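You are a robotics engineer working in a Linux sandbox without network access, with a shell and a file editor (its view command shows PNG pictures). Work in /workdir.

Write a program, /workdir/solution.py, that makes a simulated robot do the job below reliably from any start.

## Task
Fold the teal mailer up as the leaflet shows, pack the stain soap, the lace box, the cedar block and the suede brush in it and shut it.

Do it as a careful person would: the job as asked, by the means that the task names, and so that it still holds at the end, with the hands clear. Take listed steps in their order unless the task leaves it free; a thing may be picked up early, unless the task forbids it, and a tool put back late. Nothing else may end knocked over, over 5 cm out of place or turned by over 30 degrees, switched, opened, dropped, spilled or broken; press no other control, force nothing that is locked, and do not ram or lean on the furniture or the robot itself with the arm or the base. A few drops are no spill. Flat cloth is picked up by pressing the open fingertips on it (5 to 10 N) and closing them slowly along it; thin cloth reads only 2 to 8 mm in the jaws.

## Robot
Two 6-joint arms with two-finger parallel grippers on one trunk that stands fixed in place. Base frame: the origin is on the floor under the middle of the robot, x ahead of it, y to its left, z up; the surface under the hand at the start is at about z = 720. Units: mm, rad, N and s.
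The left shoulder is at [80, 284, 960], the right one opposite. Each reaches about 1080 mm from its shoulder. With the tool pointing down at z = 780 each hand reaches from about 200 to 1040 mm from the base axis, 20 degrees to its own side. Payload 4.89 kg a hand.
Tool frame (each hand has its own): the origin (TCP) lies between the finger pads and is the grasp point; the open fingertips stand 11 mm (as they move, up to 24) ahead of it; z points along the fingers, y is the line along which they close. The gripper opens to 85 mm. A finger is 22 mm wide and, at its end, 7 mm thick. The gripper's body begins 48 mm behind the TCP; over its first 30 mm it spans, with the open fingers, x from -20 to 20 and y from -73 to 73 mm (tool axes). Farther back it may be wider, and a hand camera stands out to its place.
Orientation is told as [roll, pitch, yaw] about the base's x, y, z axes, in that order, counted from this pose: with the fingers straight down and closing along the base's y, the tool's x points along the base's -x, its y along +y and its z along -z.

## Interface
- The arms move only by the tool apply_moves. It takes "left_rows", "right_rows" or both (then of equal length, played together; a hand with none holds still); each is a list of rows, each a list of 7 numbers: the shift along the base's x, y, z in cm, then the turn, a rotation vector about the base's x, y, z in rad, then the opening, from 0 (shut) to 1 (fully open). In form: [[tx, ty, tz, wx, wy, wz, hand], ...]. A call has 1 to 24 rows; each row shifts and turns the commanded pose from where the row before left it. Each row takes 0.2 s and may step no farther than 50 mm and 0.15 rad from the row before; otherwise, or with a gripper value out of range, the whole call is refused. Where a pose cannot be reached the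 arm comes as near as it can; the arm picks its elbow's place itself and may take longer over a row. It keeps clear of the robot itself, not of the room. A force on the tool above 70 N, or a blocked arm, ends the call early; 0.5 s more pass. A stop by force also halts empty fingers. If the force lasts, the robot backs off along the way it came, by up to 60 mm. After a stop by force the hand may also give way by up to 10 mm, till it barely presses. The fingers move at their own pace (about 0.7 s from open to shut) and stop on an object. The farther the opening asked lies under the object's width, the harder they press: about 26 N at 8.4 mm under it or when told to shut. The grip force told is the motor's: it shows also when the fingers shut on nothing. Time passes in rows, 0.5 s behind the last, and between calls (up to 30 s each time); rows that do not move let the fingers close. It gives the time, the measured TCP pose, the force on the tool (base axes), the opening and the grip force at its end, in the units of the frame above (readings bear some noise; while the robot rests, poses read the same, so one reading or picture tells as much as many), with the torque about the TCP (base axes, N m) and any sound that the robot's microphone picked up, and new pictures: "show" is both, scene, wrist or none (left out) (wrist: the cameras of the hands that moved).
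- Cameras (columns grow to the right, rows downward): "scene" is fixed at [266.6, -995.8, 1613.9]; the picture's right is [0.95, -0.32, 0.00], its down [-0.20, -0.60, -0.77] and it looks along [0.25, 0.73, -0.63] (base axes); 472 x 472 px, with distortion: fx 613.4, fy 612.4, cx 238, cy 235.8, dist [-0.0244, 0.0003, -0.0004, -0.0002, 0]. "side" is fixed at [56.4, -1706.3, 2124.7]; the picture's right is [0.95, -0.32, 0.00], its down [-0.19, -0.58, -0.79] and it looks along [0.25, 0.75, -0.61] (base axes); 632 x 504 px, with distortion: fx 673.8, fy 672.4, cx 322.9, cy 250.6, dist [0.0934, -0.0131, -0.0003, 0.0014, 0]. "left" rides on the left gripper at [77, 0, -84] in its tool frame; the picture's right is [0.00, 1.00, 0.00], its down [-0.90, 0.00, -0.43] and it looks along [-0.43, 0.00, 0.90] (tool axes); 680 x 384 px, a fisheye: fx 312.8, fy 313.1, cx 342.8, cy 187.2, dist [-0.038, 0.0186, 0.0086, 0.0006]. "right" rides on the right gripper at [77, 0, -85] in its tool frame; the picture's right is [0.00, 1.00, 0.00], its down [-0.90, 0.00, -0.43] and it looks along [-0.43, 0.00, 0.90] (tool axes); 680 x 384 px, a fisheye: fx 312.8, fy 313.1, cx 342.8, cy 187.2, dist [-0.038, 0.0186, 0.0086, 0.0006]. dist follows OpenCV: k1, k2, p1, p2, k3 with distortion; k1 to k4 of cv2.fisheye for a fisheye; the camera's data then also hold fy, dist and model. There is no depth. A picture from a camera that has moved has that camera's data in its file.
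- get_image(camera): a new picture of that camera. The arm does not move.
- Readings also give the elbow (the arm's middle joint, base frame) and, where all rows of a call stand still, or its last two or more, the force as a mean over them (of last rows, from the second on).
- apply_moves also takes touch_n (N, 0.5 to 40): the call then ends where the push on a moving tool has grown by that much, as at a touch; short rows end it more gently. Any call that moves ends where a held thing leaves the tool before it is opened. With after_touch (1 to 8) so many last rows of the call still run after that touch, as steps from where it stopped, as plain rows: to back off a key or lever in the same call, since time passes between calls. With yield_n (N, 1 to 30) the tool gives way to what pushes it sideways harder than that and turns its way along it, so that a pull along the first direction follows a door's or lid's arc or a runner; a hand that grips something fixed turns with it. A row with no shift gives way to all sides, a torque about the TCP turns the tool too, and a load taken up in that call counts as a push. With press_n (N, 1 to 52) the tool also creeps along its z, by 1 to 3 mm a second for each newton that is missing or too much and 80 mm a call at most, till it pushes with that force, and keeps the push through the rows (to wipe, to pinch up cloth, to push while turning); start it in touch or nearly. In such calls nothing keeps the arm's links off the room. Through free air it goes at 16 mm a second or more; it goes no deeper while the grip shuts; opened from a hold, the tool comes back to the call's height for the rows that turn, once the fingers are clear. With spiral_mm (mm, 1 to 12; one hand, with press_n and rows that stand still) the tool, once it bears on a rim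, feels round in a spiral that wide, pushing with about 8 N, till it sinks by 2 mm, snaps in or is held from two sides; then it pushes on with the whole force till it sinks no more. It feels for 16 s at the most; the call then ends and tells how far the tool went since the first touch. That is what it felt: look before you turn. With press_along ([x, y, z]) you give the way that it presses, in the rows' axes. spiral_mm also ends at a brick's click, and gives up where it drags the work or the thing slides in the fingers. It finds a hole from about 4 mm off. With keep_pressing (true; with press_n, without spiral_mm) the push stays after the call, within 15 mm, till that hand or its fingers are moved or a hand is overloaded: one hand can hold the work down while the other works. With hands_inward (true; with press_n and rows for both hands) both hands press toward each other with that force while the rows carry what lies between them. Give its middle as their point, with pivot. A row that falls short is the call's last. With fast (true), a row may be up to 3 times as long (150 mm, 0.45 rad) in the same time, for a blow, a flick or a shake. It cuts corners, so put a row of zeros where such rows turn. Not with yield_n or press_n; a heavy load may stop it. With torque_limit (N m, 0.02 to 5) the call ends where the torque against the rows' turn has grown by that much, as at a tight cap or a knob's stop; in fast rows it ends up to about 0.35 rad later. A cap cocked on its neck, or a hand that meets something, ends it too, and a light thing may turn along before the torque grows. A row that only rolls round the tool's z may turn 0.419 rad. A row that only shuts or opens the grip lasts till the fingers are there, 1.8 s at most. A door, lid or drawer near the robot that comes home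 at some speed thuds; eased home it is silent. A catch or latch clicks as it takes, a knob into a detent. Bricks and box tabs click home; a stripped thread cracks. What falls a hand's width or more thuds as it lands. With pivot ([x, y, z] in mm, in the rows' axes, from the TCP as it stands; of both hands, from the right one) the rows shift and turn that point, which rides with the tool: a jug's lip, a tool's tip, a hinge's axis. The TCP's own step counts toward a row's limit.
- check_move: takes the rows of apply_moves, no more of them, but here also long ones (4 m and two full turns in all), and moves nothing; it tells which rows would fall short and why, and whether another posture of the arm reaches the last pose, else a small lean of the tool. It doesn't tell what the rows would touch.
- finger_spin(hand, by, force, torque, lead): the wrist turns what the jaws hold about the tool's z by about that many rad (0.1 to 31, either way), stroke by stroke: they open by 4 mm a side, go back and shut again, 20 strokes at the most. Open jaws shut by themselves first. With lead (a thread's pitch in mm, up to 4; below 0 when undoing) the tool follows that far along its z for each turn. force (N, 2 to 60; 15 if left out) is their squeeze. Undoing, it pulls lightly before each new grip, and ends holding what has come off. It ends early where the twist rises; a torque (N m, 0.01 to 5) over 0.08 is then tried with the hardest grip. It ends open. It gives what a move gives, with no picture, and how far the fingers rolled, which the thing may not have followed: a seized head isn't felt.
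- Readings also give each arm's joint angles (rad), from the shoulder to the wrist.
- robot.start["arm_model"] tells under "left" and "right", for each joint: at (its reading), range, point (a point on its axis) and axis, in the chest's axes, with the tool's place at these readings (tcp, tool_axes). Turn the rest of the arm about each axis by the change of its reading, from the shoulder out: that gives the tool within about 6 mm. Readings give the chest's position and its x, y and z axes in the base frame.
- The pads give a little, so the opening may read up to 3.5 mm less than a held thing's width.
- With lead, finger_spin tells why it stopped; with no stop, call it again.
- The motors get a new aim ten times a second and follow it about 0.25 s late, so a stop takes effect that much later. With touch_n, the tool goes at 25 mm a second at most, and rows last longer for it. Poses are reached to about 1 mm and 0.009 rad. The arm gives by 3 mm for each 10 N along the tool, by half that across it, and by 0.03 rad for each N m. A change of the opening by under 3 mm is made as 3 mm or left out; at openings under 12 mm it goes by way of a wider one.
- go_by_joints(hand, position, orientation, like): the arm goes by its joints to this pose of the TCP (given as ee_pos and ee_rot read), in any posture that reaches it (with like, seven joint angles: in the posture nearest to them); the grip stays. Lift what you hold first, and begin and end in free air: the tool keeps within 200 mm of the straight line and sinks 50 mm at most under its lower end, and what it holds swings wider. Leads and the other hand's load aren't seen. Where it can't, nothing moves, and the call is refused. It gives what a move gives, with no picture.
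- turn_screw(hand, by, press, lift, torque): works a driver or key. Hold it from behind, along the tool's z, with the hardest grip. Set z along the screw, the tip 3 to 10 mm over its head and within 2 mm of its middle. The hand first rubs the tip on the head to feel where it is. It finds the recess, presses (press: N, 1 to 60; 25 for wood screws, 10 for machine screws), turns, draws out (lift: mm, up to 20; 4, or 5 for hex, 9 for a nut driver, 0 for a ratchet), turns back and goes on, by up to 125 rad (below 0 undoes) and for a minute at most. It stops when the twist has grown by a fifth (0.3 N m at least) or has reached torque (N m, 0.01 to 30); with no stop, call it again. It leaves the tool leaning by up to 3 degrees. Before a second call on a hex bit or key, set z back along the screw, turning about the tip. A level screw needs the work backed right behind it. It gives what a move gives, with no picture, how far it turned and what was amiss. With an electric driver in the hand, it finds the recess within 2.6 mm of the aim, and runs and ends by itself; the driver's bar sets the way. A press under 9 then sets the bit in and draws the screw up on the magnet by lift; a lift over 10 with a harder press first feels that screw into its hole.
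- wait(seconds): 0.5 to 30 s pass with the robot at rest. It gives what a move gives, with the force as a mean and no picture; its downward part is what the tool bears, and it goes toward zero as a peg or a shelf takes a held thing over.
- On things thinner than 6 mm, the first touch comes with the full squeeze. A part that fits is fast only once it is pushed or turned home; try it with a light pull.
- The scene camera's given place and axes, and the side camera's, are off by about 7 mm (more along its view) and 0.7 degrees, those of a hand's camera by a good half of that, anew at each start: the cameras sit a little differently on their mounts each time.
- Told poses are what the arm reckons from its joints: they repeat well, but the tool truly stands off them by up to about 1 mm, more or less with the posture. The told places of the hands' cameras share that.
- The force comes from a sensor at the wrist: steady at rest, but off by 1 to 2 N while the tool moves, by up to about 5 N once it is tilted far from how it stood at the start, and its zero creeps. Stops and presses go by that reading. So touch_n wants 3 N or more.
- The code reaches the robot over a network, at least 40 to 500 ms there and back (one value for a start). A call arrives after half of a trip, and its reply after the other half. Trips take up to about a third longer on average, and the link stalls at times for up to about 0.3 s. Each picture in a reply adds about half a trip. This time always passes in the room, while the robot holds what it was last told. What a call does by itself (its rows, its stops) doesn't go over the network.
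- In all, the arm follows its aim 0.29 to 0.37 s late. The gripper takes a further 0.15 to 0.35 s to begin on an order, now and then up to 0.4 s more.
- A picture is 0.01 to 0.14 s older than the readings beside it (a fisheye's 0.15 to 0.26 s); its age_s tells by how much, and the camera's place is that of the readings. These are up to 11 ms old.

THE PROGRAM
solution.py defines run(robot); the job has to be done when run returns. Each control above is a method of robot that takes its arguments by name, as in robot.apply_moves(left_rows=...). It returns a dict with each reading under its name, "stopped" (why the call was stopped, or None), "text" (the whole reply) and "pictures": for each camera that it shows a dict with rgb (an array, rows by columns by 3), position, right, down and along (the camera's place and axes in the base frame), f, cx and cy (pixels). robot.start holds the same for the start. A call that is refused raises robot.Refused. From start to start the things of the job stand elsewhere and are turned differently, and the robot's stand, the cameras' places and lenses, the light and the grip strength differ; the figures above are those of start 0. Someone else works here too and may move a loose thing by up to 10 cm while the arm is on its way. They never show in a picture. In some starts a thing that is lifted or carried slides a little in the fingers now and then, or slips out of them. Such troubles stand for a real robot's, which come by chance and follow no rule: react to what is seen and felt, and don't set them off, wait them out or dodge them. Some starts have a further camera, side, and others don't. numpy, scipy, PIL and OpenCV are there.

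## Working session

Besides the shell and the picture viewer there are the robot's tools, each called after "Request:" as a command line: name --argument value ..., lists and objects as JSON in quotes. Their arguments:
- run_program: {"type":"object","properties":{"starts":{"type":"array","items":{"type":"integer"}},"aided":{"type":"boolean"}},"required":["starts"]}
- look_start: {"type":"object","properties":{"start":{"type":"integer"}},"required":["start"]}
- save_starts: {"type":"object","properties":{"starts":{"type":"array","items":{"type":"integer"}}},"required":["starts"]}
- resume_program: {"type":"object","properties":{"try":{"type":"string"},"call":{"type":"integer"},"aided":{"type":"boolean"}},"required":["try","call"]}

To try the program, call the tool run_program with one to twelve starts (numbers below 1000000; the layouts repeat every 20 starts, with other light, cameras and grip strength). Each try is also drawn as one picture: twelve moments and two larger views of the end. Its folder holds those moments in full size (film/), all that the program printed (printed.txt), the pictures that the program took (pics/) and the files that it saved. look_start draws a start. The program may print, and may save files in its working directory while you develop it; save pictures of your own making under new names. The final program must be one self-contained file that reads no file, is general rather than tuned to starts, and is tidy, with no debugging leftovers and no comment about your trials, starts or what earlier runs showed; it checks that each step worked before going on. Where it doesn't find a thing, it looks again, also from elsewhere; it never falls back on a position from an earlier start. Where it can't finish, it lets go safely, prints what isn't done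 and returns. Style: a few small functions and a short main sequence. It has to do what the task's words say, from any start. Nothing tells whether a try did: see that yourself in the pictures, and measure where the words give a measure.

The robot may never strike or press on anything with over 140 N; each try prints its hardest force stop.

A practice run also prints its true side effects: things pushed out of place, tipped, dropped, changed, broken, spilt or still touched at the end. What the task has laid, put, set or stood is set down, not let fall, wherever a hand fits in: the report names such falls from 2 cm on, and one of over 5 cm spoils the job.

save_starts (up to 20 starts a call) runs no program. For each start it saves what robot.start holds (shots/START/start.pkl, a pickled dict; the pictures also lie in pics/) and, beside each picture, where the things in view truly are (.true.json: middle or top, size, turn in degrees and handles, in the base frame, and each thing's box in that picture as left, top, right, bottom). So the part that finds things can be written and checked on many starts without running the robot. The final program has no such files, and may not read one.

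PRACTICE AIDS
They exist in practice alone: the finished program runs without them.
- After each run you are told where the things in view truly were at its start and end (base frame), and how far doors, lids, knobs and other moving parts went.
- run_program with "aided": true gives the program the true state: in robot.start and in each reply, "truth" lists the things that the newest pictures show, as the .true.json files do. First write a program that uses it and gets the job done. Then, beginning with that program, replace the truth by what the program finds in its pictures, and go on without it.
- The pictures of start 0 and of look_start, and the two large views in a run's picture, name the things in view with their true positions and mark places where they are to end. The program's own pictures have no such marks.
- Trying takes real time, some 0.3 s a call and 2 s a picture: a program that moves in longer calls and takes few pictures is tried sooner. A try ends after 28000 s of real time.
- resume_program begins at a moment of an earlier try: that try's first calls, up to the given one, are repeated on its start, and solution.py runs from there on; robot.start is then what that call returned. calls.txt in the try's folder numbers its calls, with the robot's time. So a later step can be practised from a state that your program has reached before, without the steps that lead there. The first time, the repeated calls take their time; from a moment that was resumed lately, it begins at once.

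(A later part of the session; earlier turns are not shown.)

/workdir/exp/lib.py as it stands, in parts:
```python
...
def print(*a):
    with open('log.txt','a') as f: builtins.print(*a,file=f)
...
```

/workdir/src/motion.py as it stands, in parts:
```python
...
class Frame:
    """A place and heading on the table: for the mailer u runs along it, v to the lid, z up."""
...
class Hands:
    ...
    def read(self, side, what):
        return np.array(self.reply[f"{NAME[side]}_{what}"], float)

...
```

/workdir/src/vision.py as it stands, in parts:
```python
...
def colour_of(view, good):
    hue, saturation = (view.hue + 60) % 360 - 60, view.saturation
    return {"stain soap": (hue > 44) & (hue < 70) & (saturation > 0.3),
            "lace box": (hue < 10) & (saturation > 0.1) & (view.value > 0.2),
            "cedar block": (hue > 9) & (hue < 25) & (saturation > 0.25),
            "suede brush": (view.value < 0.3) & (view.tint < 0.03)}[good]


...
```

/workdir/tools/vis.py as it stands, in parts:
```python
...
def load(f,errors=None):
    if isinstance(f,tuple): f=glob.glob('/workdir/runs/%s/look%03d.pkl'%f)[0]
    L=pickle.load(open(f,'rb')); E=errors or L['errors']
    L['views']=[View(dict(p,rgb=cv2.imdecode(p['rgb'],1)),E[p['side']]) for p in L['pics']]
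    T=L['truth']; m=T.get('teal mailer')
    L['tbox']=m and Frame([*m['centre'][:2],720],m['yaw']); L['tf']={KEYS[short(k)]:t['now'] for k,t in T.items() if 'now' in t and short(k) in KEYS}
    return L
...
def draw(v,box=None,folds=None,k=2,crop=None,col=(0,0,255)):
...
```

```bash
cd /workdir && W=200 ./lg 039 0 | sed -n '/look#6/,$p' | cut -c1-190 | head -40; W=200 ./lg 039 9 | tail -8
```

```text
look#6 t=190 n=555 at [539 -204] -90 err [-0.8 1 ] -0.1 moved [0 -1] DRIFT 2.2
look#7 t=227 n=525 at [540 -202] -90 err [-0.3 1.5] -0.0 moved [-2 1] RFE=91/92 RBE=89/87 DRIFT 2.2
look#8 t=266 n=521 at [540 -203] -90 err [-0.4 1.3] -0.0 moved [1 0] LFE=90/90 LBE=93/90
 pushed low -0.7 t=283 |l [-224 -1 0] F[-12 0 1] g0 |r [30 -2 7] F[0 -6 41] g22 
 peeled t=290 |l [-238 0 43] F[0 0 0] g0 |r [31 -2 7] F[0 -6 42] g22 24:15 62:14
 raised t=295 |l [-122 25 77] F[0 1 2] g55 |r [31 -2 7] F[0 -5 41] g22 |box [-0.4 1.3] -0.0 LIW=35 LOW=90 LWT=6
 roll t=302 |l [-88 25 35] F[14 2 3] g23 |r [31 -2 7] F[0 -5 41] g22 
 palm t=313 |l [-93 32 18] F[3 4 27] g14 |r [30 0 6] F[-2 -2 42] g24 
 NOTE t=323 heard: click, click
 seat t=323 |l [-96 32 17] F[-8 1 58] g10 |r [30 0 6] F[-1 -1 41] g24 CLICK
look#9 t=334 n=320 at [542 -204] -90 err [-0.9 -0.4] 0.3 moved [1 3] LOW=90/90 LWT=92/84 LIW=88/96
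 pushed low -0.6 t=354 |l [-30 -3 7] F[-5 -5 42] g22 |r [223 0 0] F[12 -2 3] g0 
 peeled t=361 |l [-30 -3 7] F[-5 -6 42] g22 |r [238 -1 43] F[-1 0 1] g0 24:14 62:16
 raised t=365 |l [-30 -3 7] F[-3 -5 42] g22 |r [123 25 77] F[1 -1 2] g55 |box [-0.9 0.6] 0.3 LIW=96 LOW=90 LWT=84 RIW=35 ROW=89 RWT=6
 STOP t=373 stopped in row 3 (left hand): the force on the tool passed its limit at 70 N (the readings
 FAILED stopped in row 3 (left hand): the force on the tool passed its limit a t=375 |l [-30 -1 7] F[-5 -5 46] g22 |r [90 25 32] F[1 2 0] g21 
look#10 t=382 n=274 at [521 -203] -92 err [-1.4 -1.3] -0.1 moved [0 -21] LWT=92/84 ROW=98/? RWT=0/8 RIW=19/77
 raised t=399 |l [-30 -2 7] F[-3 -6 41] g22 |r [122 26 78] F[1 0 0] g55 |box [-1.4 -1.3] -0.1 LIW=96 LOW=90 LWT=84 RIW=88 ROW=58 RWT=8
 roll t=407 |l [-30 -2 7] F[-2 -3 39] g22 |r [97 25 58] F[7 -8 64] g32 
 STOP t=408 stopped in row 5 (right hand): the force on the tool passed its limit at 70 N (the reading
 FAILED stopped in row 5 (right hand): the force on the tool passed its limit t=410 |l [-30 -1 7] F[-6 -4 49] g22 |r [100 26 57] F[0 0 3] g14 
look#11 t=417 n=259 at [522 -195] -93 err [-1.6 1 ] 0.2 moved [-9 0] LWT=92/84 LIW=88/96 ROW=93/? RWT=0/8 RIW=16/77 DRIFT 2.0
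 raised t=433 |l [-30 -3 7] F[-3 -5 41] g22 |r [121 24 79] F[1 -1 0] g55 |box [-0.6 1.1] 0.2 LIW=96 LOW=90 LWT=84 RIW=88 ROW=58 RWT=9
 roll t=440 |l [-30 -3 7] F[-2 -3 39] g22 |r [95 23 60] F[4 -7 64] g30 
 STOP t=442 stopped in row 5 (right hand): the force on the tool passed its limit at 70 N (the reading
 FAILED stopped in row 5 (right hand): the force on the tool passed its limit t=444 |l [-30 -1 7] F[-5 -1 47] g22 |r [97 25 61] F[2 -1 9] g15 
look#12 t=450 n=247 at [524 -189] -94 err [-1.2 0.7] 0.2 moved [-6 2] LWT=92/84 LIW=88/96 ROW=89/? RWT=0/8 RIW=25/77
 raised t=467 |l [-30 -2 7] F[-3 -5 44] g22 |r [122 24 77] F[0 -1 0] g56 |box [-1.2 1.7] 0.2 LIW=96 LOW=90 LWT=84 RIW=89 ROW=58 RWT=9
 roll t=474 |l [-30 -2 7] F[-2 -3 42] g22 |r [96 23 59] F[8 -8 66] g32 
 STOP t=476 stopped in row 4 (right hand): the force on the tool passed its limit at 70 N (the reading
 FAILED stopped in row 4 (right hand): the force on the tool passed its limit t=478 |l [-30 0 7] F[-4 -2 48] g22 |r [98 25 60] F[3 -1 9] g16 
look#13 t=485 n=267 at [526 -184] -95 err [-1 0.5] -0.1 moved [-5 2] LWT=92/83 LIW=88/96 ROW=88/? RWT=0/8 RIW=27/77
 raised t=503 |l [-30 -2 7] F[-4 -7 45] g23 |r [121 25 78] F[0 -2 0] g56 |box [-1.1 1.5] -0.1 LIW=96 LOW=90 LWT=83 RIW=89 ROW=58 RWT=9
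 roll t=511 |l [-30 -2 7] F[-3 -4 44] g22 |r [95 26 60] F[3 -7 65] g32 
 STOP t=512 stopped in row 4 (right hand): the force on the tool passed its limit at 70 N (the reading
 FAILED stopped in row 4 (right hand): the force on the tool passed its limit t=514 |l [-29 0 7] F[-4 0 48] g22 |r [96 27 61] F[0 -2 8] g17 
look#14 t=522 n=276 at [528 -179] -96 err [-1.4 1.3] 0.5 moved [-5 1] LWT=92/83 ROW=79/? RWT=0/8 RIW=41/77
Not finished: the step 'side wall' does not work.
 raised t=356 |l [-30 -2 7] F[-1 -5 44] g22 |r [122 25 78] F[3 -3 4] g55 |box [2.1 2.8] -1.5 LIW=88 LOW=90 LWT=91 RIW=36 ROW=90 RWT=7
 roll t=364 |l [-30 -2 7] F[-2 -5 44] g22 |r [92 24 35] F[-2 -3 10] g21 
 palm t=370 |l [-30 -1 7] F[0 -3 43] g22 |r [95 31 19] F[-1 2 31] g15 
 NOTE t=378 heard: click, click
 seat t=378 |l [-30 -2 7] F[1 -3 42] g22 |r [98 31 16] F[10 8 68] g10 CLICK
 NOTE t=384 right hand out of reach, approached as far as the arm can: row 4 (row 4: the arm would meet the robot's body; short by 11.0 mm and 0.0 rad)
 NOTE t=386 right hand out of reach, approached as far as the arm can: row 1 (row 1: the arm would meet the robot's body; short by 12.0 mm and 0.0 rad)
Not finished: a place is out of reach.
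```

```bash
cd /workdir && awk '$2>364 && $2<384' runs/039_start0/calls.txt | cut -c1-200; ls runs/039_start0/film; cat > tools/v3.py <<'E'
exec(open('/workdir/tools/vis.py').read())
ims=[]
for n in (10,):
    L=load(('039_start0',n)); b=Frame(*L['box'])
    ims.append(np.hstack([draw(v,None,None,2,(170,40,510,340)) for v in L['views'][:2]]))
P=sorted(glob.glob('runs/039_start0/pics/*.png')); print([p[-14:] for p in P[18:32]])
cv2.imwrite('out/a.png',np.vstack(ims))
E
python3 tools/v3.py; G='raised|roll|palm|seat|STOP' W=125 ./lg 039 '*[^012]' | grep -v "r \[1 \|r \[0 "| grep -v "t=1[0-9][0-9] "
```

```text
201 365.3 s apply_moves
202 365.4 s get_image
203 365.6 s get_image
204 371.3 s apply_moves
205 372.9 s apply_moves
206 374.8 s apply_moves
207 376.5 s apply_moves
208 378.4 s apply_moves
209 380.9 s apply_moves
210 382.1 s wait
211 382.2 s get_image
212 382.4 s get_image
00_0s.png
01_23s.png
02_45s.png
03_80s.png
04_103s.png
05_135s.png
06_168s.png
07_214s.png
08_271s.png
09_338s.png
10_422s.png
11_523s.png
['s/121_left.png', '/122_right.png', 's/132_left.png', '/133_right.png', 's/153_left.png', '/154_right.png', 's/172_left.png', '/173_right.png', '/190_right.png', 's/191_left.png', 's/217_left.png', '/218_right.png', '/238_right.png', 's/239_left.png']
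== 039_start16
 raised t=412 |l [-122 25 78] F[0 1 3] g55 |r [30 -2 7] F[1 -6 43] g22 |box [1.4 0.4] -0.4 LIW=36 LOW=89 LWT=6
 roll t=424 |l [-91 25 33] F[6 0 2] g20 |r [30 -1 7] F[-1 -6 48] g22 
 palm t=437 |l [-93 32 18] F[2 0 25] g14 |r [30 0 7] F[-1 -5 48] g22 
 seat t=446 |l [-96 32 17] F[-4 0 50] g10 |r [30 0 7] F[-1 -5 47] g22 CLICK
 raised t=491 |l [-30 -1 7] F[-5 -4 44] g22 |r [122 25 78] F[1 -1 2] g55 |box [2.6 1.7] -1.5 LIW=93 LOW=90 LWT=86 RIW=36 ROW=
 roll t=502 |l [-30 0 7] F[-5 -3 46] g22 |r [91 25 35] F[-6 3 2] g22 
 palm t=509 |l [-30 0 7] F[-3 -2 46] g22 |r [95 32 19] F[0 3 26] g15 
 seat t=517 |l [-30 0 7] F[-4 -2 45] g22 |r [98 31 16] F[8 1 48] g10 CLICK
The mailer is folded, packed and shut.
== 039_start18
 raised t=278 |l [-122 26 78] F[-2 1 2] g55 |r [30 -2 7] F[0 -7 43] g22 |box [1.8 1.8] 0.0 LIW=35 LOW=89 LWT=6
 roll t=285 |l [-87 25 34] F[17 3 2] g23 |r [30 -2 7] F[0 -7 43] g22 
 palm t=295 |l [-93 32 18] F[2 -1 29] g14 |r [30 -1 7] F[0 -4 47] g21 
 seat t=302 |l [-95 32 16] F[-7 1 55] g10 |r [30 -1 7] F[0 -4 46] g21 CLICK
 raised t=340 |l [-30 -2 7] F[-3 -5 43] g21 |r [122 24 78] F[2 -2 0] g55 |box [1.2 1.3] -0.7 LIW=98 LOW=90 LWT=81 RIW=35 ROW=
 roll t=347 |l [-30 -2 7] F[-4 -5 44] g21 |r [90 24 34] F[-10 -2 2] g21 
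 palm t=356 |l [-29 -1 7] F[-1 -4 48] g21 |r [94 32 18] F[3 -3 29] g15 
 seat t=361 |l [-29 -1 7] F[-1 -3 47] g21 |r [97 32 17] F[10 -1 46] g10 CLICK
The mailer is folded, packed and shut.
== 039_start4
 raised t=288 |l [-123 26 78] F[0 -1 2] g56 |r [30 -2 7] F[-2 -6 41] g21 |box [0.8 0.9] -0.1 LIW=35 LOW=89 LWT=6
 roll t=296 |l [-87 26 37] F[19 2 7] g25 |r [30 -2 7] F[-1 -6 41] g21 
 palm t=306 |l [-93 33 19] F[4 0 31] g14 |r [29 0 7] F[-4 -2 44] g21 
 seat t=316 |l [-95 33 18] F[-8 -1 64] g10 |r [29 0 7] F[-3 -3 43] g21 
 palm t=324 |l [-93 32 17] F[-2 1 40] g14 |r [29 0 7] F[-3 -2 43] g21 
 seat t=331 |l [-95 32 16] F[-6 0 65] g10 |r [29 0 7] F[-3 -2 43] g21 
 palm t=341 |l [-93 31 14] F[0 0 52] g14 |r [30 0 7] F[-2 -3 43] g21 
 seat t=342 |l [-95 31 14] F[-2 1 51] g10 |r [30 0 7] F[-2 -3 43] g21 
 raised t=381 |l [-29 -2 7] F[-4 -7 45] g22 |r [122 26 79] F[2 2 1] g55 |box [1.5 4.8] -1.8 LIW=86 LOW=90 LWT=94 RIW=35 ROW=9
 roll t=392 |l [-29 -1 7] F[-4 -8 49] g22 |r [92 25 34] F[-6 5 5] g22 
 palm t=403 |l [-29 0 7] F[-2 -4 47] g22 |r [95 32 17] F[1 3 26] g14 
 seat t=405 |l [-29 0 7] F[-3 -4 48] g22 |r [98 32 17] F[6 1 32] g10 
Not finished: the step 'shut lid' does not work.
== 039_start7
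 raised t=352 |l [-122 26 78] F[-3 1 2] g55 |r [30 -1 6] F[-2 -6 44] g23 |box [-1.2 1.3] 0.1 LIW=35 LOW=90 LWT=6
 roll t=360 |l [-89 25 35] F[11 1 7] g23 |r [30 -1 6] F[-2 -6 45] g23 
 palm t=372 |l [-94 32 19] F[1 3 30] g15 |r [29 0 7] F[-5 -2 50] g22 
 seat t=381 |l [-96 31 16] F[-7 4 58] g10 |r [29 0 7] F[-5 -3 50] g22 CLICK
 raised t=423 |l [-30 -2 7] F[-4 -5 44] g22 |r [122 26 78] F[0 -1 2] g55 |box [-1 2.6] -1.2 LIW=96 LOW=90 LWT=83 RIW=37 ROW=8
 roll t=435 |l [-30 -1 7] F[-4 -5 49] g21 |r [91 25 33] F[-9 2 0] g20 
 palm t=446 |l [-29 0 7] F[-4 -3 47] g21 |r [94 31 18] F[-5 0 22] g14 
 seat t=454 |l [-29 0 7] F[-4 -4 47] g21 |r [97 31 16] F[2 2 49] g10 CLICK
 STOP t=874 stopped in row 4 (left hand): the force on the tool passed its limit at 74 N (the readings
The mailer is folded, packed and shut.
== 039_start9
 raised t=278 |l [-121 26 78] F[0 -2 2] g56 |r [30 -2 7] F[1 -7 46] g22 |box [1.1 1.1] -0.2 LIW=35 LOW=89 LWT=6
 roll t=285 |l [-87 26 36] F[17 0 4] g23 |r [30 -2 7] F[1 -7 46] g22 
 palm t=296 |l [-93 33 18] F[0 -2 25] g15 |r [30 -1 7] F[-3 -4 47] g21 
 seat t=306 |l [-96 33 17] F[-11 -3 62] g10 |r [30 -1 7] F[-1 -4 46] g21 
 palm t=313 |l [-93 32 15] F[1 -4 36] g14 |r [30 -1 7] F[-2 -4 47] g21 
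 seat t=315 |l [-96 32 15] F[-7 -5 40] g10 |r [30 -1 7] F[-1 -4 47] g21 
 raised t=356 |l [-30 -2 7] F[-1 -5 44] g22 |r [122 25 78] F[3 -3 4] g55 |box [2.1 2.8] -1.5 LIW=88 LOW=90 LWT=91 RIW=36 ROW=
 roll t=364 |l [-30 -2 7] F[-2 -5 44] g22 |r [92 24 35] F[-2 -3 10] g21 
 palm t=370 |l [-30 -1 7] F[0 -3 43] g22 |r [95 31 19] F[-1 2 31] g15 
 seat t=378 |l [-30 -2 7] F[1 -3 42] g22 |r [98 31 16] F[10 8 68] g10 CLICK
Not finished: a place is out of reach.
```

View /workdir/out/a.png

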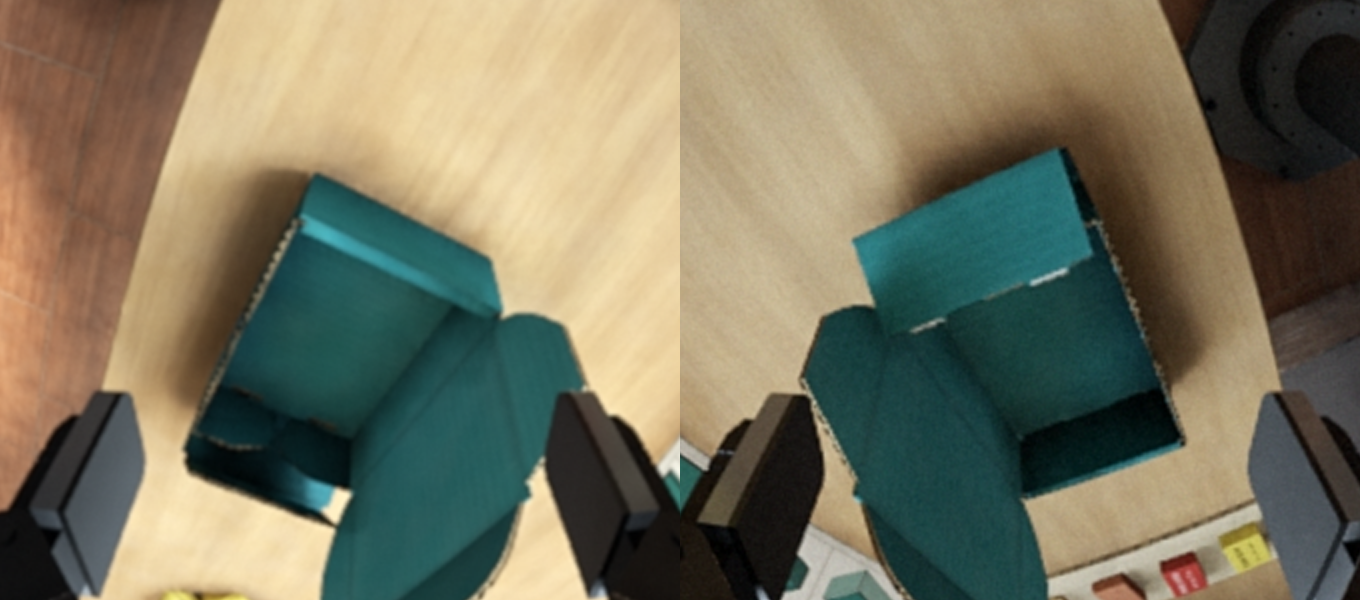

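```bash
cd /workdir && f(){ W=400 ./lg 039 $1 | sed -n "/$2/,\$p" | sed 's/|r \[[^|]*g85//' | cut -c1-150; }; f 18 'surface' | grep -v -E "h=(150|70)" ; f 7 'lace.*h=45' | grep -v -E "h=(150|70) mis|cedar|follow"; f 4 'lid 48' | head -12
```

```text
 surface 728.6 t=467 |l [-389 -101 9] F[0 -1 0] g65  
 lifted t=471 |l [-389 -101 40] F[1 0 -1] g42  
 slid 5.5 t=474 |l [-175 -40 43] F[0 0 0] g42  
 follow n=197 [-2.3 0.7] t=476 |l [-175 -40 43] F[0 0 0] g42  
 down 1 t=485 |l [35 25 15] F[0 0 1] g42  
 stain#17 h=0 mis 6 at [41 25] 1 err [-2.7 -1 ] 1 z732
 lace #20 h=45 mis 6 at [-430 -37] 25 err [-1.5 1.6] 0 z737
 surface 728.5 t=505 |l [-430 -37 9] F[0 1 2] g62  
 lifted t=508 |l [-430 -37 39] F[1 -1 -1] g39  
 slid 2.5 t=512 |l [-176 -40 43] F[0 0 0] g39  
 follow n=191 [-2.6 0.6] t=513 |l [-176 -40 43] F[1 0 0] g39  
 down 1 t=522 |l [-43 27 14] F[0 0 1] g39  
 lace #21 h=0 mis 8 at [-41 27] 1 err [-1.7 0.5] 1 z731
 cedar#24 h=45 mis 5 at [-459 31] 31 err [-3 2.7] 0 z737
 surface 728.6 t=543 |l [-460 31 9] F[1 0 0] g62  
 lifted t=547 |l [-460 31 40] F[0 0 0] g40  
 FAILED the cedar block slipped out of the fingers t=550 |l [-174 -40 42] F[0 0 0] g33  
 cedar#25 h=0 NOT SEEN [475.0, 223.0, 728.0]
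 cedar#26 h=0 NOT SEEN [475.0, 223.0, 728.0]
 cedar#27 h=0 NOT SEEN [475.0, 223.0, 728.0]
 cedar#28 h=380 mis 7 at [-304 -10] 12 err [-5.2 1.2] 0 z728
look#29 t=569 n=267 at [474 -80] -91 err [0.8 1.1] 0.1 moved [0 0] LWT=92/81 RWT=92/80 RIW=88/99
 cedar#32 h=45 mis 8 at [-309 -8] 12 err [-2.7 6.3] 0 z728
 surface 719.9 t=586 |l [-309 -8 0] F[0 0 0] g62  
 lifted t=590 |l [-309 -9 31] F[0 -1 0] g40  
 slid 4.0 t=593 |l [-175 -41 43] F[0 0 0] g40  
 follow n=202 [-2.7 0.3] t=594 |l [-175 -41 43] F[-1 0 0] g40  
 FAILED the cedar block slipped out of the fingers t=598 |l [-45 -25 57] F[1 -1 0] g33  
 cedar#33 h=0 mis 6 at [-27 -36] -2 err [-0.7 0.5] -0 z731
 suede#36 h=45 mis 17 at [-506 90] 26 err [-3.7 7.4] 1 z737
 suede#37 h=45 mis 8 at [-501 92] 25 err [-2.1 3.2] -0 z737
 surface 728.5 t=621 |l [-502 93 9] F[0 0 1] g52  
 lifted t=624 |l [-502 93 35] F[1 0 0] g30  
 slid 1.0 t=629 |l [-174 -40 42] F[0 0 1] g30  
 follow n=190 [-4.4 2.8] t=630 |l [-174 -40 42] F[0 0 1] g30  
 down 1 t=638 |l [40 -22 14] F[1 -1 2] g30  
 suede#38 h=0 mis 20 at [48 -23] -3 err [-1.4 -3.3] -1 z740
look#39 t=647 n=273 at [477 -79] -92 err [1.1 1.1] -0.5 moved [-1 3] LWT=92/81 RWT=92/80 RIW=88/99
 lid 48 t=661 |l [-17 -35 131] F[1 -1 2] g72 |r [102 -28 59] F[-1 -3 35] g39 
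 home t=672 |l [-16 -55 66] F[-4 9 21] g55 |r [102 -28 59] F[0 -3 35] g39 
look#40 t=681 n=325 at [477 -79] -92 err [0.6 1.2] 0.7 moved [0 0] LID=99/? TF=78/? LWT=92/81 LIW=88/98 RWT=92/80 RIW=88/99
 lid 48 t=696 |l [-15 -34 129] F[1 -1 1] g71 |r [103 -27 58] F[-1 -5 35] g38 
 home t=710 |l [-15 -54 63] F[-4 13 22] g56 |r [103 -27 58] F[-1 -5 34] g39 
look#41 t=720 n=408 at [464 -73] -83 err [1.1 -0.1] -0.6 moved [-8 -12] LID=98/? TF=79/? LWT=92/81 LIW=88/98 RWT=92/80 RIW=88/99
The mailer is folded, packed and shut.
 lace #21 h=45 mis 7 at [-472 78] -17 err [-1.3 0.1] -0 z737
 surface 728.6 t=626 |l [-472 78 9] F[-1 1 1] g62  
 lifted t=630 |l [-472 78 39] F[-1 0 0] g39  
 FAILED the lace box slipped out of the fingers t=635 |l [-175 -40 42] F[-1 1 0] g33  
 lace #22 h=0 NOT SEEN [518.0, 100.0, 728.0]
 lace #23 h=0 NOT SEEN [518.0, 100.0, 728.0]
 lace #24 h=0 NOT SEEN [518.0, 100.0, 728.0]
 lace #25 h=380 mis 5 at [-176 -38] -2 err [-2.6 -9.2] -1 z728
look#26 t=656 n=261 at [545 -87] -93 err [-1 -0.6] 0.1 moved [0 0] LWT=92/83 LIW=88/96 RWT=92/81
 lace #29 h=45 mis 8 at [-198 40] -2 err [-6.1 0.7] 0 z728
 lace #30 h=45 mis 9 at [-200 46] -2 err [-0.8 1.9] 0 z728
 lace #31 h=45 mis 8 at [-200 46] -1 err [-0.5 2.2] 1 z728
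 surface 719.6 t=681 |l [-199 46 0] F[-1 1 1] g62  
 lifted t=685 |l [-200 46 30] F[-1 1 0] g39  
 slid 4.5 t=688 |l [-176 -41 43] F[-1 1 0] g39  
 down 1 t=699 |l [-46 26 15] F[-1 1 2] g39  
 lace #32 h=0 mis 9 at [-41 27] -1 err [-1 -2.3] -1 z731
 surface 728.8 t=724 |l [-497 8 9] F[-1 1 1] g62  
 lifted t=728 |l [-497 7 39] F[-1 0 0] g40  
 slid 1.0 t=733 |l [-175 -40 43] F[-1 0 0] g40  
 down 1 t=742 |l [-43 -24 20] F[-1 0 0] g40  
 suede#39 h=45 mis 8 at [-507 -67] -16 err [-2 -0.6] 1 z737
 surface 728.4 t=766 |l [-506 -67 9] F[-1 0 1] g53  
 lifted t=769 |l [-506 -67 36] F[-1 0 -1] g30  
 slid 0.0 t=774 |l [-175 -40 43] F[-1 0 0] g30  
 down 1 t=782 |l [40 -22 18] F[-1 0 0] g30  
 suede#40 h=0 mis 22 at [84 41] 69 err [61.1 -48.4] 69 z731
 suede#41 h=380 mis 24 at [-651 -286] -87 err [-225 704] -87 z731
look#42 t=798 n=260 at [546 -87] -93 err [-1.1 0.1] 0.7 moved [0 1] LWT=92/83 LIW=88/96 RWT=92/81
 suede#44 h=70 NOT SEEN [520.0, -125.0, 731.0]
 FAILED the suede brush is not where it was t=811 |l [-718 -175 78] F[27 -10 6] g52  
 suede#45 h=0 mis 19 at [84 40] 69 err [61.6 -47.9] 69 z731
 suede#46 h=380 mis 23 at [-670 -14] -87 err [44 708] -87 z731
look#47 t=829 n=272 at [546 -87] -93 err [-0.9 0.2] 0.7 moved [0 0] LWT=92/83 LIW=88/96 RWT=92/81
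 suede#49 h=70 NOT SEEN [520.0, -125.0, 731.0]
 FAILED the suede brush is not where it was t=843 |l [-603 101 75] F[-1 0 1] g52  
 suede#50 h=0 mis 16 at [84 37] 74 err [58.5 -47.1] 75 z731
 suede#51 h=380 mis 27 at [-652 -280] -87 err [-223 703] -87 z731
look#52 t=862 n=255 at [546 -87] -93 err [-0.9 0.4] 0.7 moved [0 0] LWT=92/83 LIW=88/96 RWT=92/81
 STOP t=874 stopped in row 4 (left hand): the force on the tool passed its limit at 74 N (the readings
 FAILED stopped in row 4 (left hand): the force on the tool passed its limit a t=874 |l [-708 -193 90] F[-1 0 1] g52  
 suede#54 h=0 mis 24 at [33 -25] 1 err [-1.3 6.1] 1 z731
look#55 t=885 n=269 at [546 -87] -93 err [-1 0.4] 0.7 moved [0 0] LWT=92/83 LIW=88/96 RWT=92/81
 lid 48 t=902 |l [-16 -33 131] F[-1 1 2] g72 |r [103 -27 57] F[-2 -6 35] g39 
 home t=917 |l [-16 -57 55] F[-3 5 16] g52 |r [103 -27 57] F[-1 -6 34] g39 
look#56 t=925 n=307 at [546 -86] -93 err [-1.4 0.6] 0.8 moved [-1 1] LID=106/? TF=69/? LWT=92/83 LIW=88/96 RWT=92/81 RIW=88/98
 lid 48 t=941 |l [-16 -33 131] F[0 0 0] g72 |r [103 -26 58] F[-1 -6 35] g38 
 home t=957 |l [-16 -56 54] F[-3 5 15] g52 |r [103 -26 58] F[-1 -5 35] g38 
look#57 t=964 n=298 at [547 -86] -93 err [-1.1 0.4] 0.6 moved [0 0] LID=98/? TF=78/? LWT=92/83 LIW=88/96 RWT=92/81 RIW=88/98
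The mailer is folded, packed and shut.
 lid 48 t=674 |l [-15 -33 132] F[1 0 4] g72 |r [103 -27 58] F[0 -4 33] g38 
 home t=692 |l [-15 -56 54] F[-1 7 18] g53 |r [103 -26 58] F[0 -5 36] g38 
look#32 t=699 n=308 at [553 -157] -92 err [0.4 0.3] 0.1 moved [1 1] LID=100/? TF=77/? RWT=92/84 RIW=88/95
 lid 48 t=716 |l [-15 -33 130] F[1 0 2] g71 |r [103 -27 57] F[0 -6 35] g36 
 home t=729 |l [-15 -57 55] F[-3 3 15] g52 |r [103 -27 57] F[0 -6 34] g36 
look#33 t=738 n=318 at [554 -156] -92 err [0.1 -0.1] -0.1 moved [-1 1] LID=108/? TF=67/? RWT=92/84 RIW=88/95
 lid 48 t=755 |l [-15 -34 130] F[1 -1 2] g71 |r [103 -27 58] F[-1 -5 34] g38 
 home t=769 |l [-14 -57 55] F[1 4 16] g52 |r [103 -27 58] F[0 -5 34] g38 
look#34 t=776 n=333 at [554 -156] -92 err [0.2 -0.4] 0.9 moved [0 0] LID=107/? TF=68/? RWT=92/84 RIW=88/95
 lid 48 t=792 |l [-16 -34 131] F[1 0 2] g71 |r [103 -28 58] F[0 -7 34] g39 
 home t=806 |l [-15 -57 55] F[0 3 16] g52 |r [103 -27 58] F[0 -5 35] g38 
look#35 t=812 n=314 at [555 -156] -92 err [0.2 0.3] 0.8 moved [0 0] LID=100/? TF=76/? RWT=92/84 RIW=88/95
```

```bash
cd /workdir && cat > tools/v3.py <<'E'
exec(open('/workdir/tools/vis.py').read())
ims=[]
for st,n,k in ((7,40,0),(7,41,0),(18,38,0),(18,36,0)):
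    L=load(('039_start%d'%st,n)); v=L['views'][k]; im=draw(v,None,None,1); m=im.copy(); m[colour_of(v,'suede brush')]=(255,0,255)
    ims.append(np.hstack([im,m]))
cv2.imwrite('out/a.png',np.vstack(ims))
E
python3 tools/v3.py
```

```text
(no output)
```

View /workdir/out/a.png

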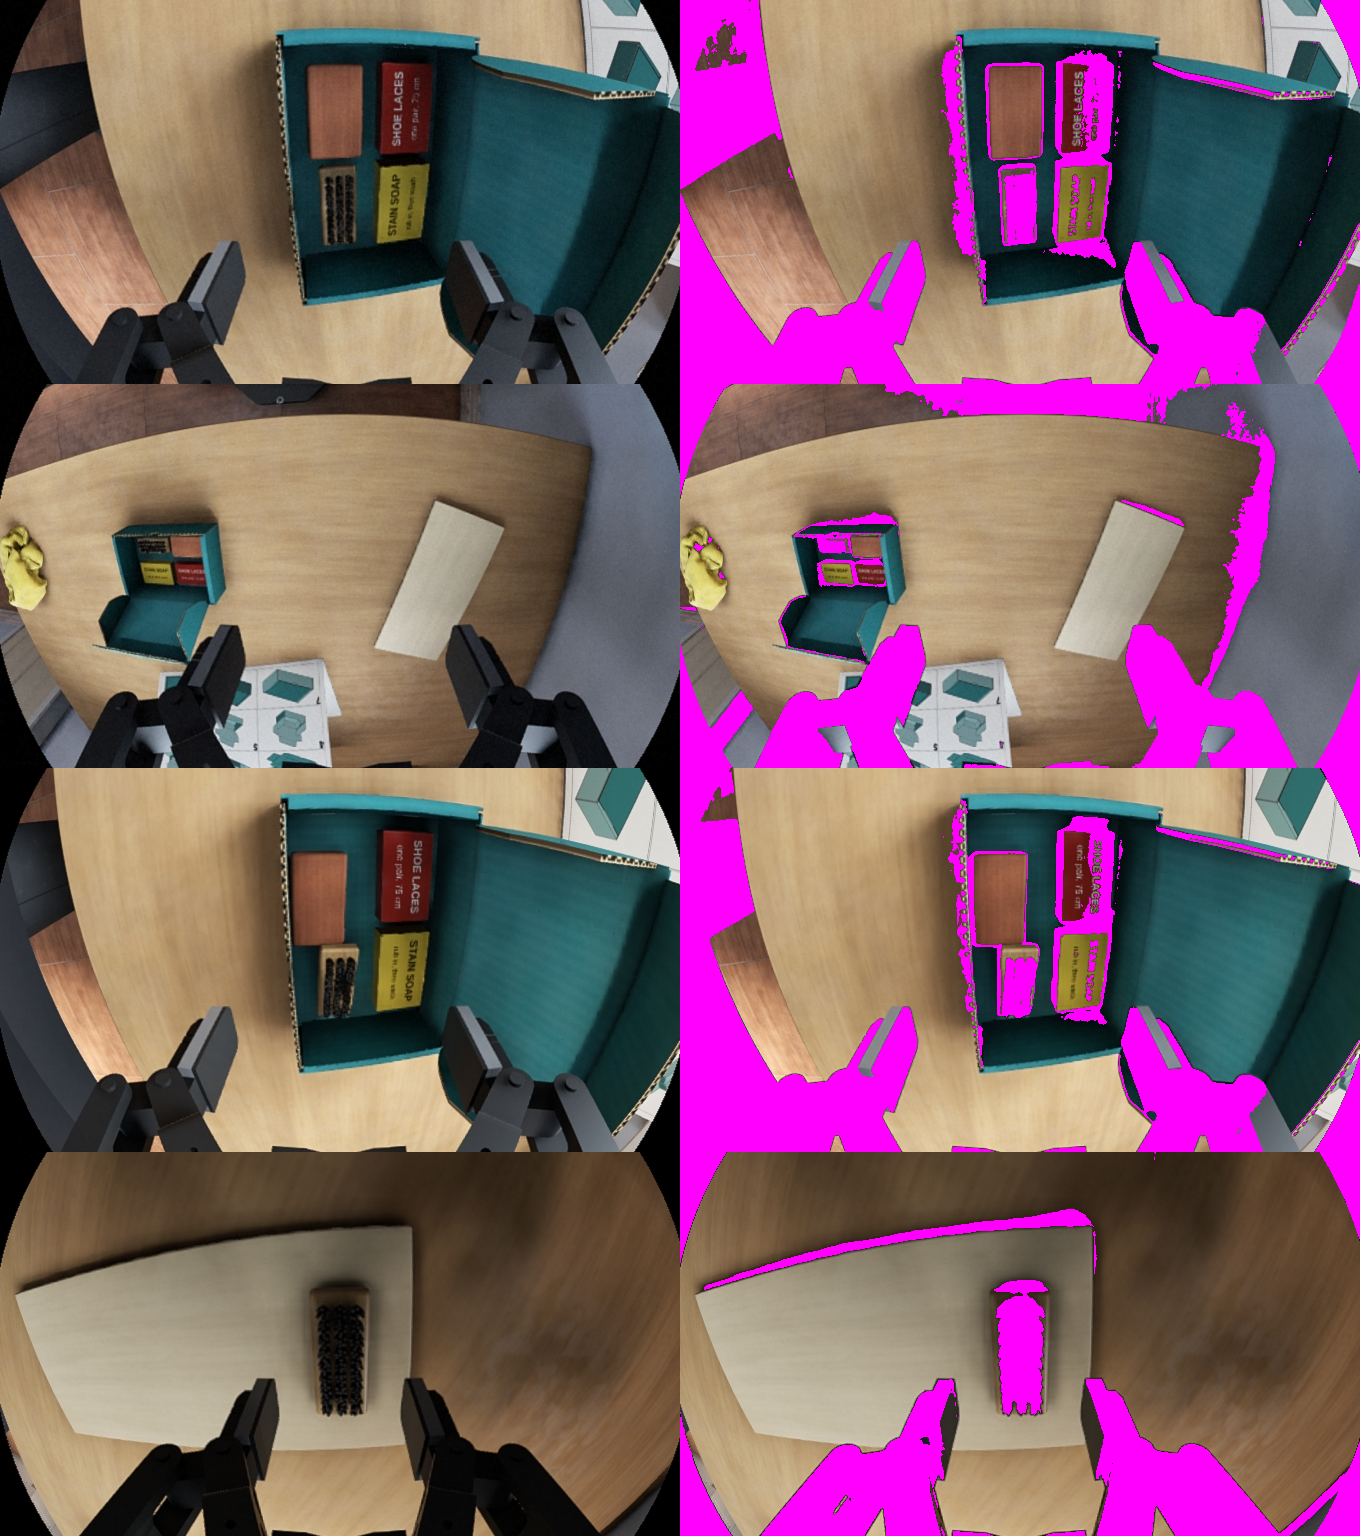

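```bash
cd /workdir && ls && wc -l src/*.py && cat src/motion.py && cat mk && cat lg
```

```text
__pycache__
exp
lg
mk
out
pics
runs
shots
sim
solution.py
src
start0
tools
    76 src/dev.py
    49 src/dev_v2.py
   347 src/job.py
   246 src/job_v1.py
   246 src/job_v2.py
   340 src/job_v3.py
   242 src/lid.py
   124 src/lid_v1.py
   124 src/lid_v2.py
   221 src/lid_v3.py
   145 src/motion.py
   120 src/motion_v1.py
   127 src/motion_v2.py
   145 src/motion_v3.py
   215 src/vision.py
   183 src/vision_v2.py
   198 src/vision_v3.py
  3148 total
import re
from contextlib import suppress

import cv2
import numpy as np
from scipy.optimize import least_squares
from scipy.spatial.transform import Rotation

LEFT, RIGHT = -1, 1
NAME = {LEFT: "left", RIGHT: "right"}
U, V, Z = np.eye(3)
DOWN = np.diag([-1.0, 1.0, -1.0])
OPEN = 85.0
TABLE, BOARD = 720.0, 729.0
WOOD = np.float32([0.68, 0.55, 0.40])
# name: size of its coloured patch, width, height of the fingertips over its base, place in the mailer
GOODS = {"stain soap": ((75, 44), 42, 6, (41, 31)), "lace box": ((73, 42), 40, 6, (-41, 32)),
         "cedar block": ((72, 42), 40, 6, (-41, -26)), "suede brush": ((64, 25), 30, 2, (41, -23))}
SEEN = {}


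class Failed(Exception):
    """A step that cannot be finished."""


def turn(axis, degrees):
    return Rotation.from_rotvec(np.radians(degrees) * np.asarray(axis, float)).as_matrix()


def polar(first, second, degrees):
    """The unit vector that lies so many degrees from the first towards the second."""
    return first * np.cos(np.radians(degrees)) + second * np.sin(np.radians(degrees))


def finger_reach(gap):
    """How far the fingertips stand ahead of the TCP at this opening."""
    return np.sqrt(57.5 ** 2 - (gap / 2 - 5.5) ** 2) - 33


class Frame:
    """A place and heading on the table: for the mailer u runs along it, v to the lid, z up."""

    def __init__(self, origin, yaw):
        self.origin, self.yaw, self.axes = np.array(origin, float), yaw, turn(Z, yaw)

    def world(self, point):
        return self.origin + np.asarray(point) @ self.axes.T

    def local(self, point):
        return (np.asarray(point) - self.origin) @ self.axes

    def pose(self, tip, gap=0.0, yaw=0.0, lean=0 * U, pad=0 * U):
        """A hand pose with the fingertips' middle, or the tip of the pad on side `pad`, at `tip`.

        At yaw 0 the fingers close along u. The hand's body leans towards `lean` (degrees)."""
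        axes = turn(np.cross(Z, lean), 1) @ turn(Z, 90 + yaw) @ DOWN
        offset = axes @ [0, np.sign(axes[:, 1] @ pad) * gap / 2, finger_reach(gap)]
        return self.world(tip - offset), self.axes @ axes, gap


class Hands:
    """Moves both hands through lists of poses (TCP, axes, opening)."""

    def __init__(self, robot):
        self.robot, self.reply, self.clicks = robot, robot.start, 0
        self.aim = {side: self.pose(side) for side in NAME}

    def read(self, side, what):
        return np.array(self.reply[f"{NAME[side]}_{what}"], float)

    def pose(self, side):
        axes = Rotation.from_euler("xyz", self.read(side, "ee_rot")).as_matrix() @ DOWN
        return self.read(side, "ee_pos"), axes, float(np.clip(self.read(side, "finger_gap"), 0, OPEN))

    def force(self, side):
        return self.read(side, "contact_force")

    def rows(self, ways, step):
        """Cuts the ways into rows, and tells which leg each row belongs to."""
        rows, legs = {side: [] for side in ways}, []
        for leg in range(max(map(len, ways.values()))):
            steps = {}
            for side, way in ways.items():
                (p0, r0, g0), (p1, r1, g1) = self.aim[side], way[min(leg, len(way) - 1)]
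                steps[side] = p1 - p0, Rotation.from_matrix(r1 @ r0.T).as_rotvec(), g0, g1
                self.aim[side] = p1, r1, g1
            count = 1 + int(max(max(np.linalg.norm(d) / step, np.linalg.norm(w) / 0.145)
                                for d, w, _, _ in steps.values()))
            legs += [leg] * count
            for side, (d, w, g0, g1) in steps.items():
                rows[side] += [[*(d / count / 10).tolist(), *(w / count).tolist(), float(g / OPEN)]
                               for g in np.linspace(g0, g1, count + 1)[1:]]
        return rows, legs

    def move(self, ways, step=45.0, **options):
        """Plays the hands' ways together. True if a touch ended them."""
        (rows, legs), done = self.rows(ways, step), 0
        while done < len(legs):
            self.reply = self.robot.apply_moves(**{NAME[side] + "_rows": rows[side][done:done + 24] for side in ways}, **options)
            self.clicks += self.reply["text"].count("click")
            note(self.reply)
            why = self.reply["stopped"]
            short = re.search(r"row (\d+):.*short by ([\d.]+) mm", self.reply["text"])
            if not why and (not short or float(short.group(2)) < 3):
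                done += int(short.group(1)) if short else 24
                continue
            self.recover(ways, why)
            if why and "as was asked" in why:
                return True
            if not why or "left the tool" not in why:
                raise Failed(why or "a place is out of reach")
            leg = legs[done + int(re.search(r"row (\d+)", why).group(1)) - 1]
            return self.move({side: way[min(leg, len(way) - 1):] for side, way in ways.items()}, step, **options)
        return False

    def settle(self, *sides):
        """Takes the measured poses as the hands' aims."""
        self.aim.update({side: (*self.pose(side)[:2], self.aim[side][2]) for side in sides})

    def recover(self, moving, stopped):
        """A stop makes both hands aim where they are: the one that held still takes up its push again."""
        wanted = dict(self.aim)
        self.settle(*(NAME if stopped else moving))
        for side in NAME:
            if side not in moving and np.linalg.norm(wanted[side][0] - self.aim[side][0]) > 2.5:
                self.go(side, wanted[side], step=4)

    def go(self, side, *poses, **options):
        return self.move({side: poses}, **options)

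    def shifted(self, side, shift, gap=None):
        position, axes, opening = self.aim[side]
        return position + shift, axes, opening if gap is None else gap

    def push(self, side, zero, *loads):
        """Moves a hand on until it pushes with each load (way, newtons). False if it meets nothing."""
        for _ in range(10):
            missing = [newtons + (self.force(side) - zero) @ way for way, newtons in loads]
            if all(abs(lack) < 1.2 + 0.04 * newtons for lack, (_, newtons) in zip(missing, loads)):
                return True
            self.go(side, self.shifted(side, sum(way * np.clip(0.3 * lack, -3, 3) for lack, (way, _) in zip(missing, loads))))
        return False

    def wait(self, seconds):
        self.reply = self.robot.wait(seconds=seconds)
#!/bin/bash
cd /workdir; cat src/motion.py src/vision.py src/job.py src/lid.py src/dev.py ${1:+exp/state.py exp/$1.py} > solution.py; python3 -m py_compile solution.py
#!/bin/bash
N=${1:-$(ls /workdir/runs | tail -1 | cut -c1-3)}
for D in /workdir/runs/${N}_start${2:-*}; do echo "== $(basename $D)"; cat $(find $D -name log.txt) | grep -v 'held thing' | grep -E "${G:-.}" | sed 's/\[ */[/g; s/  */ /g; s/\. / /g; s/\.\]/]/g' | cut -c1-${W:-200}; tail -1 $D/printed.txt | cut -c1-200; done
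```

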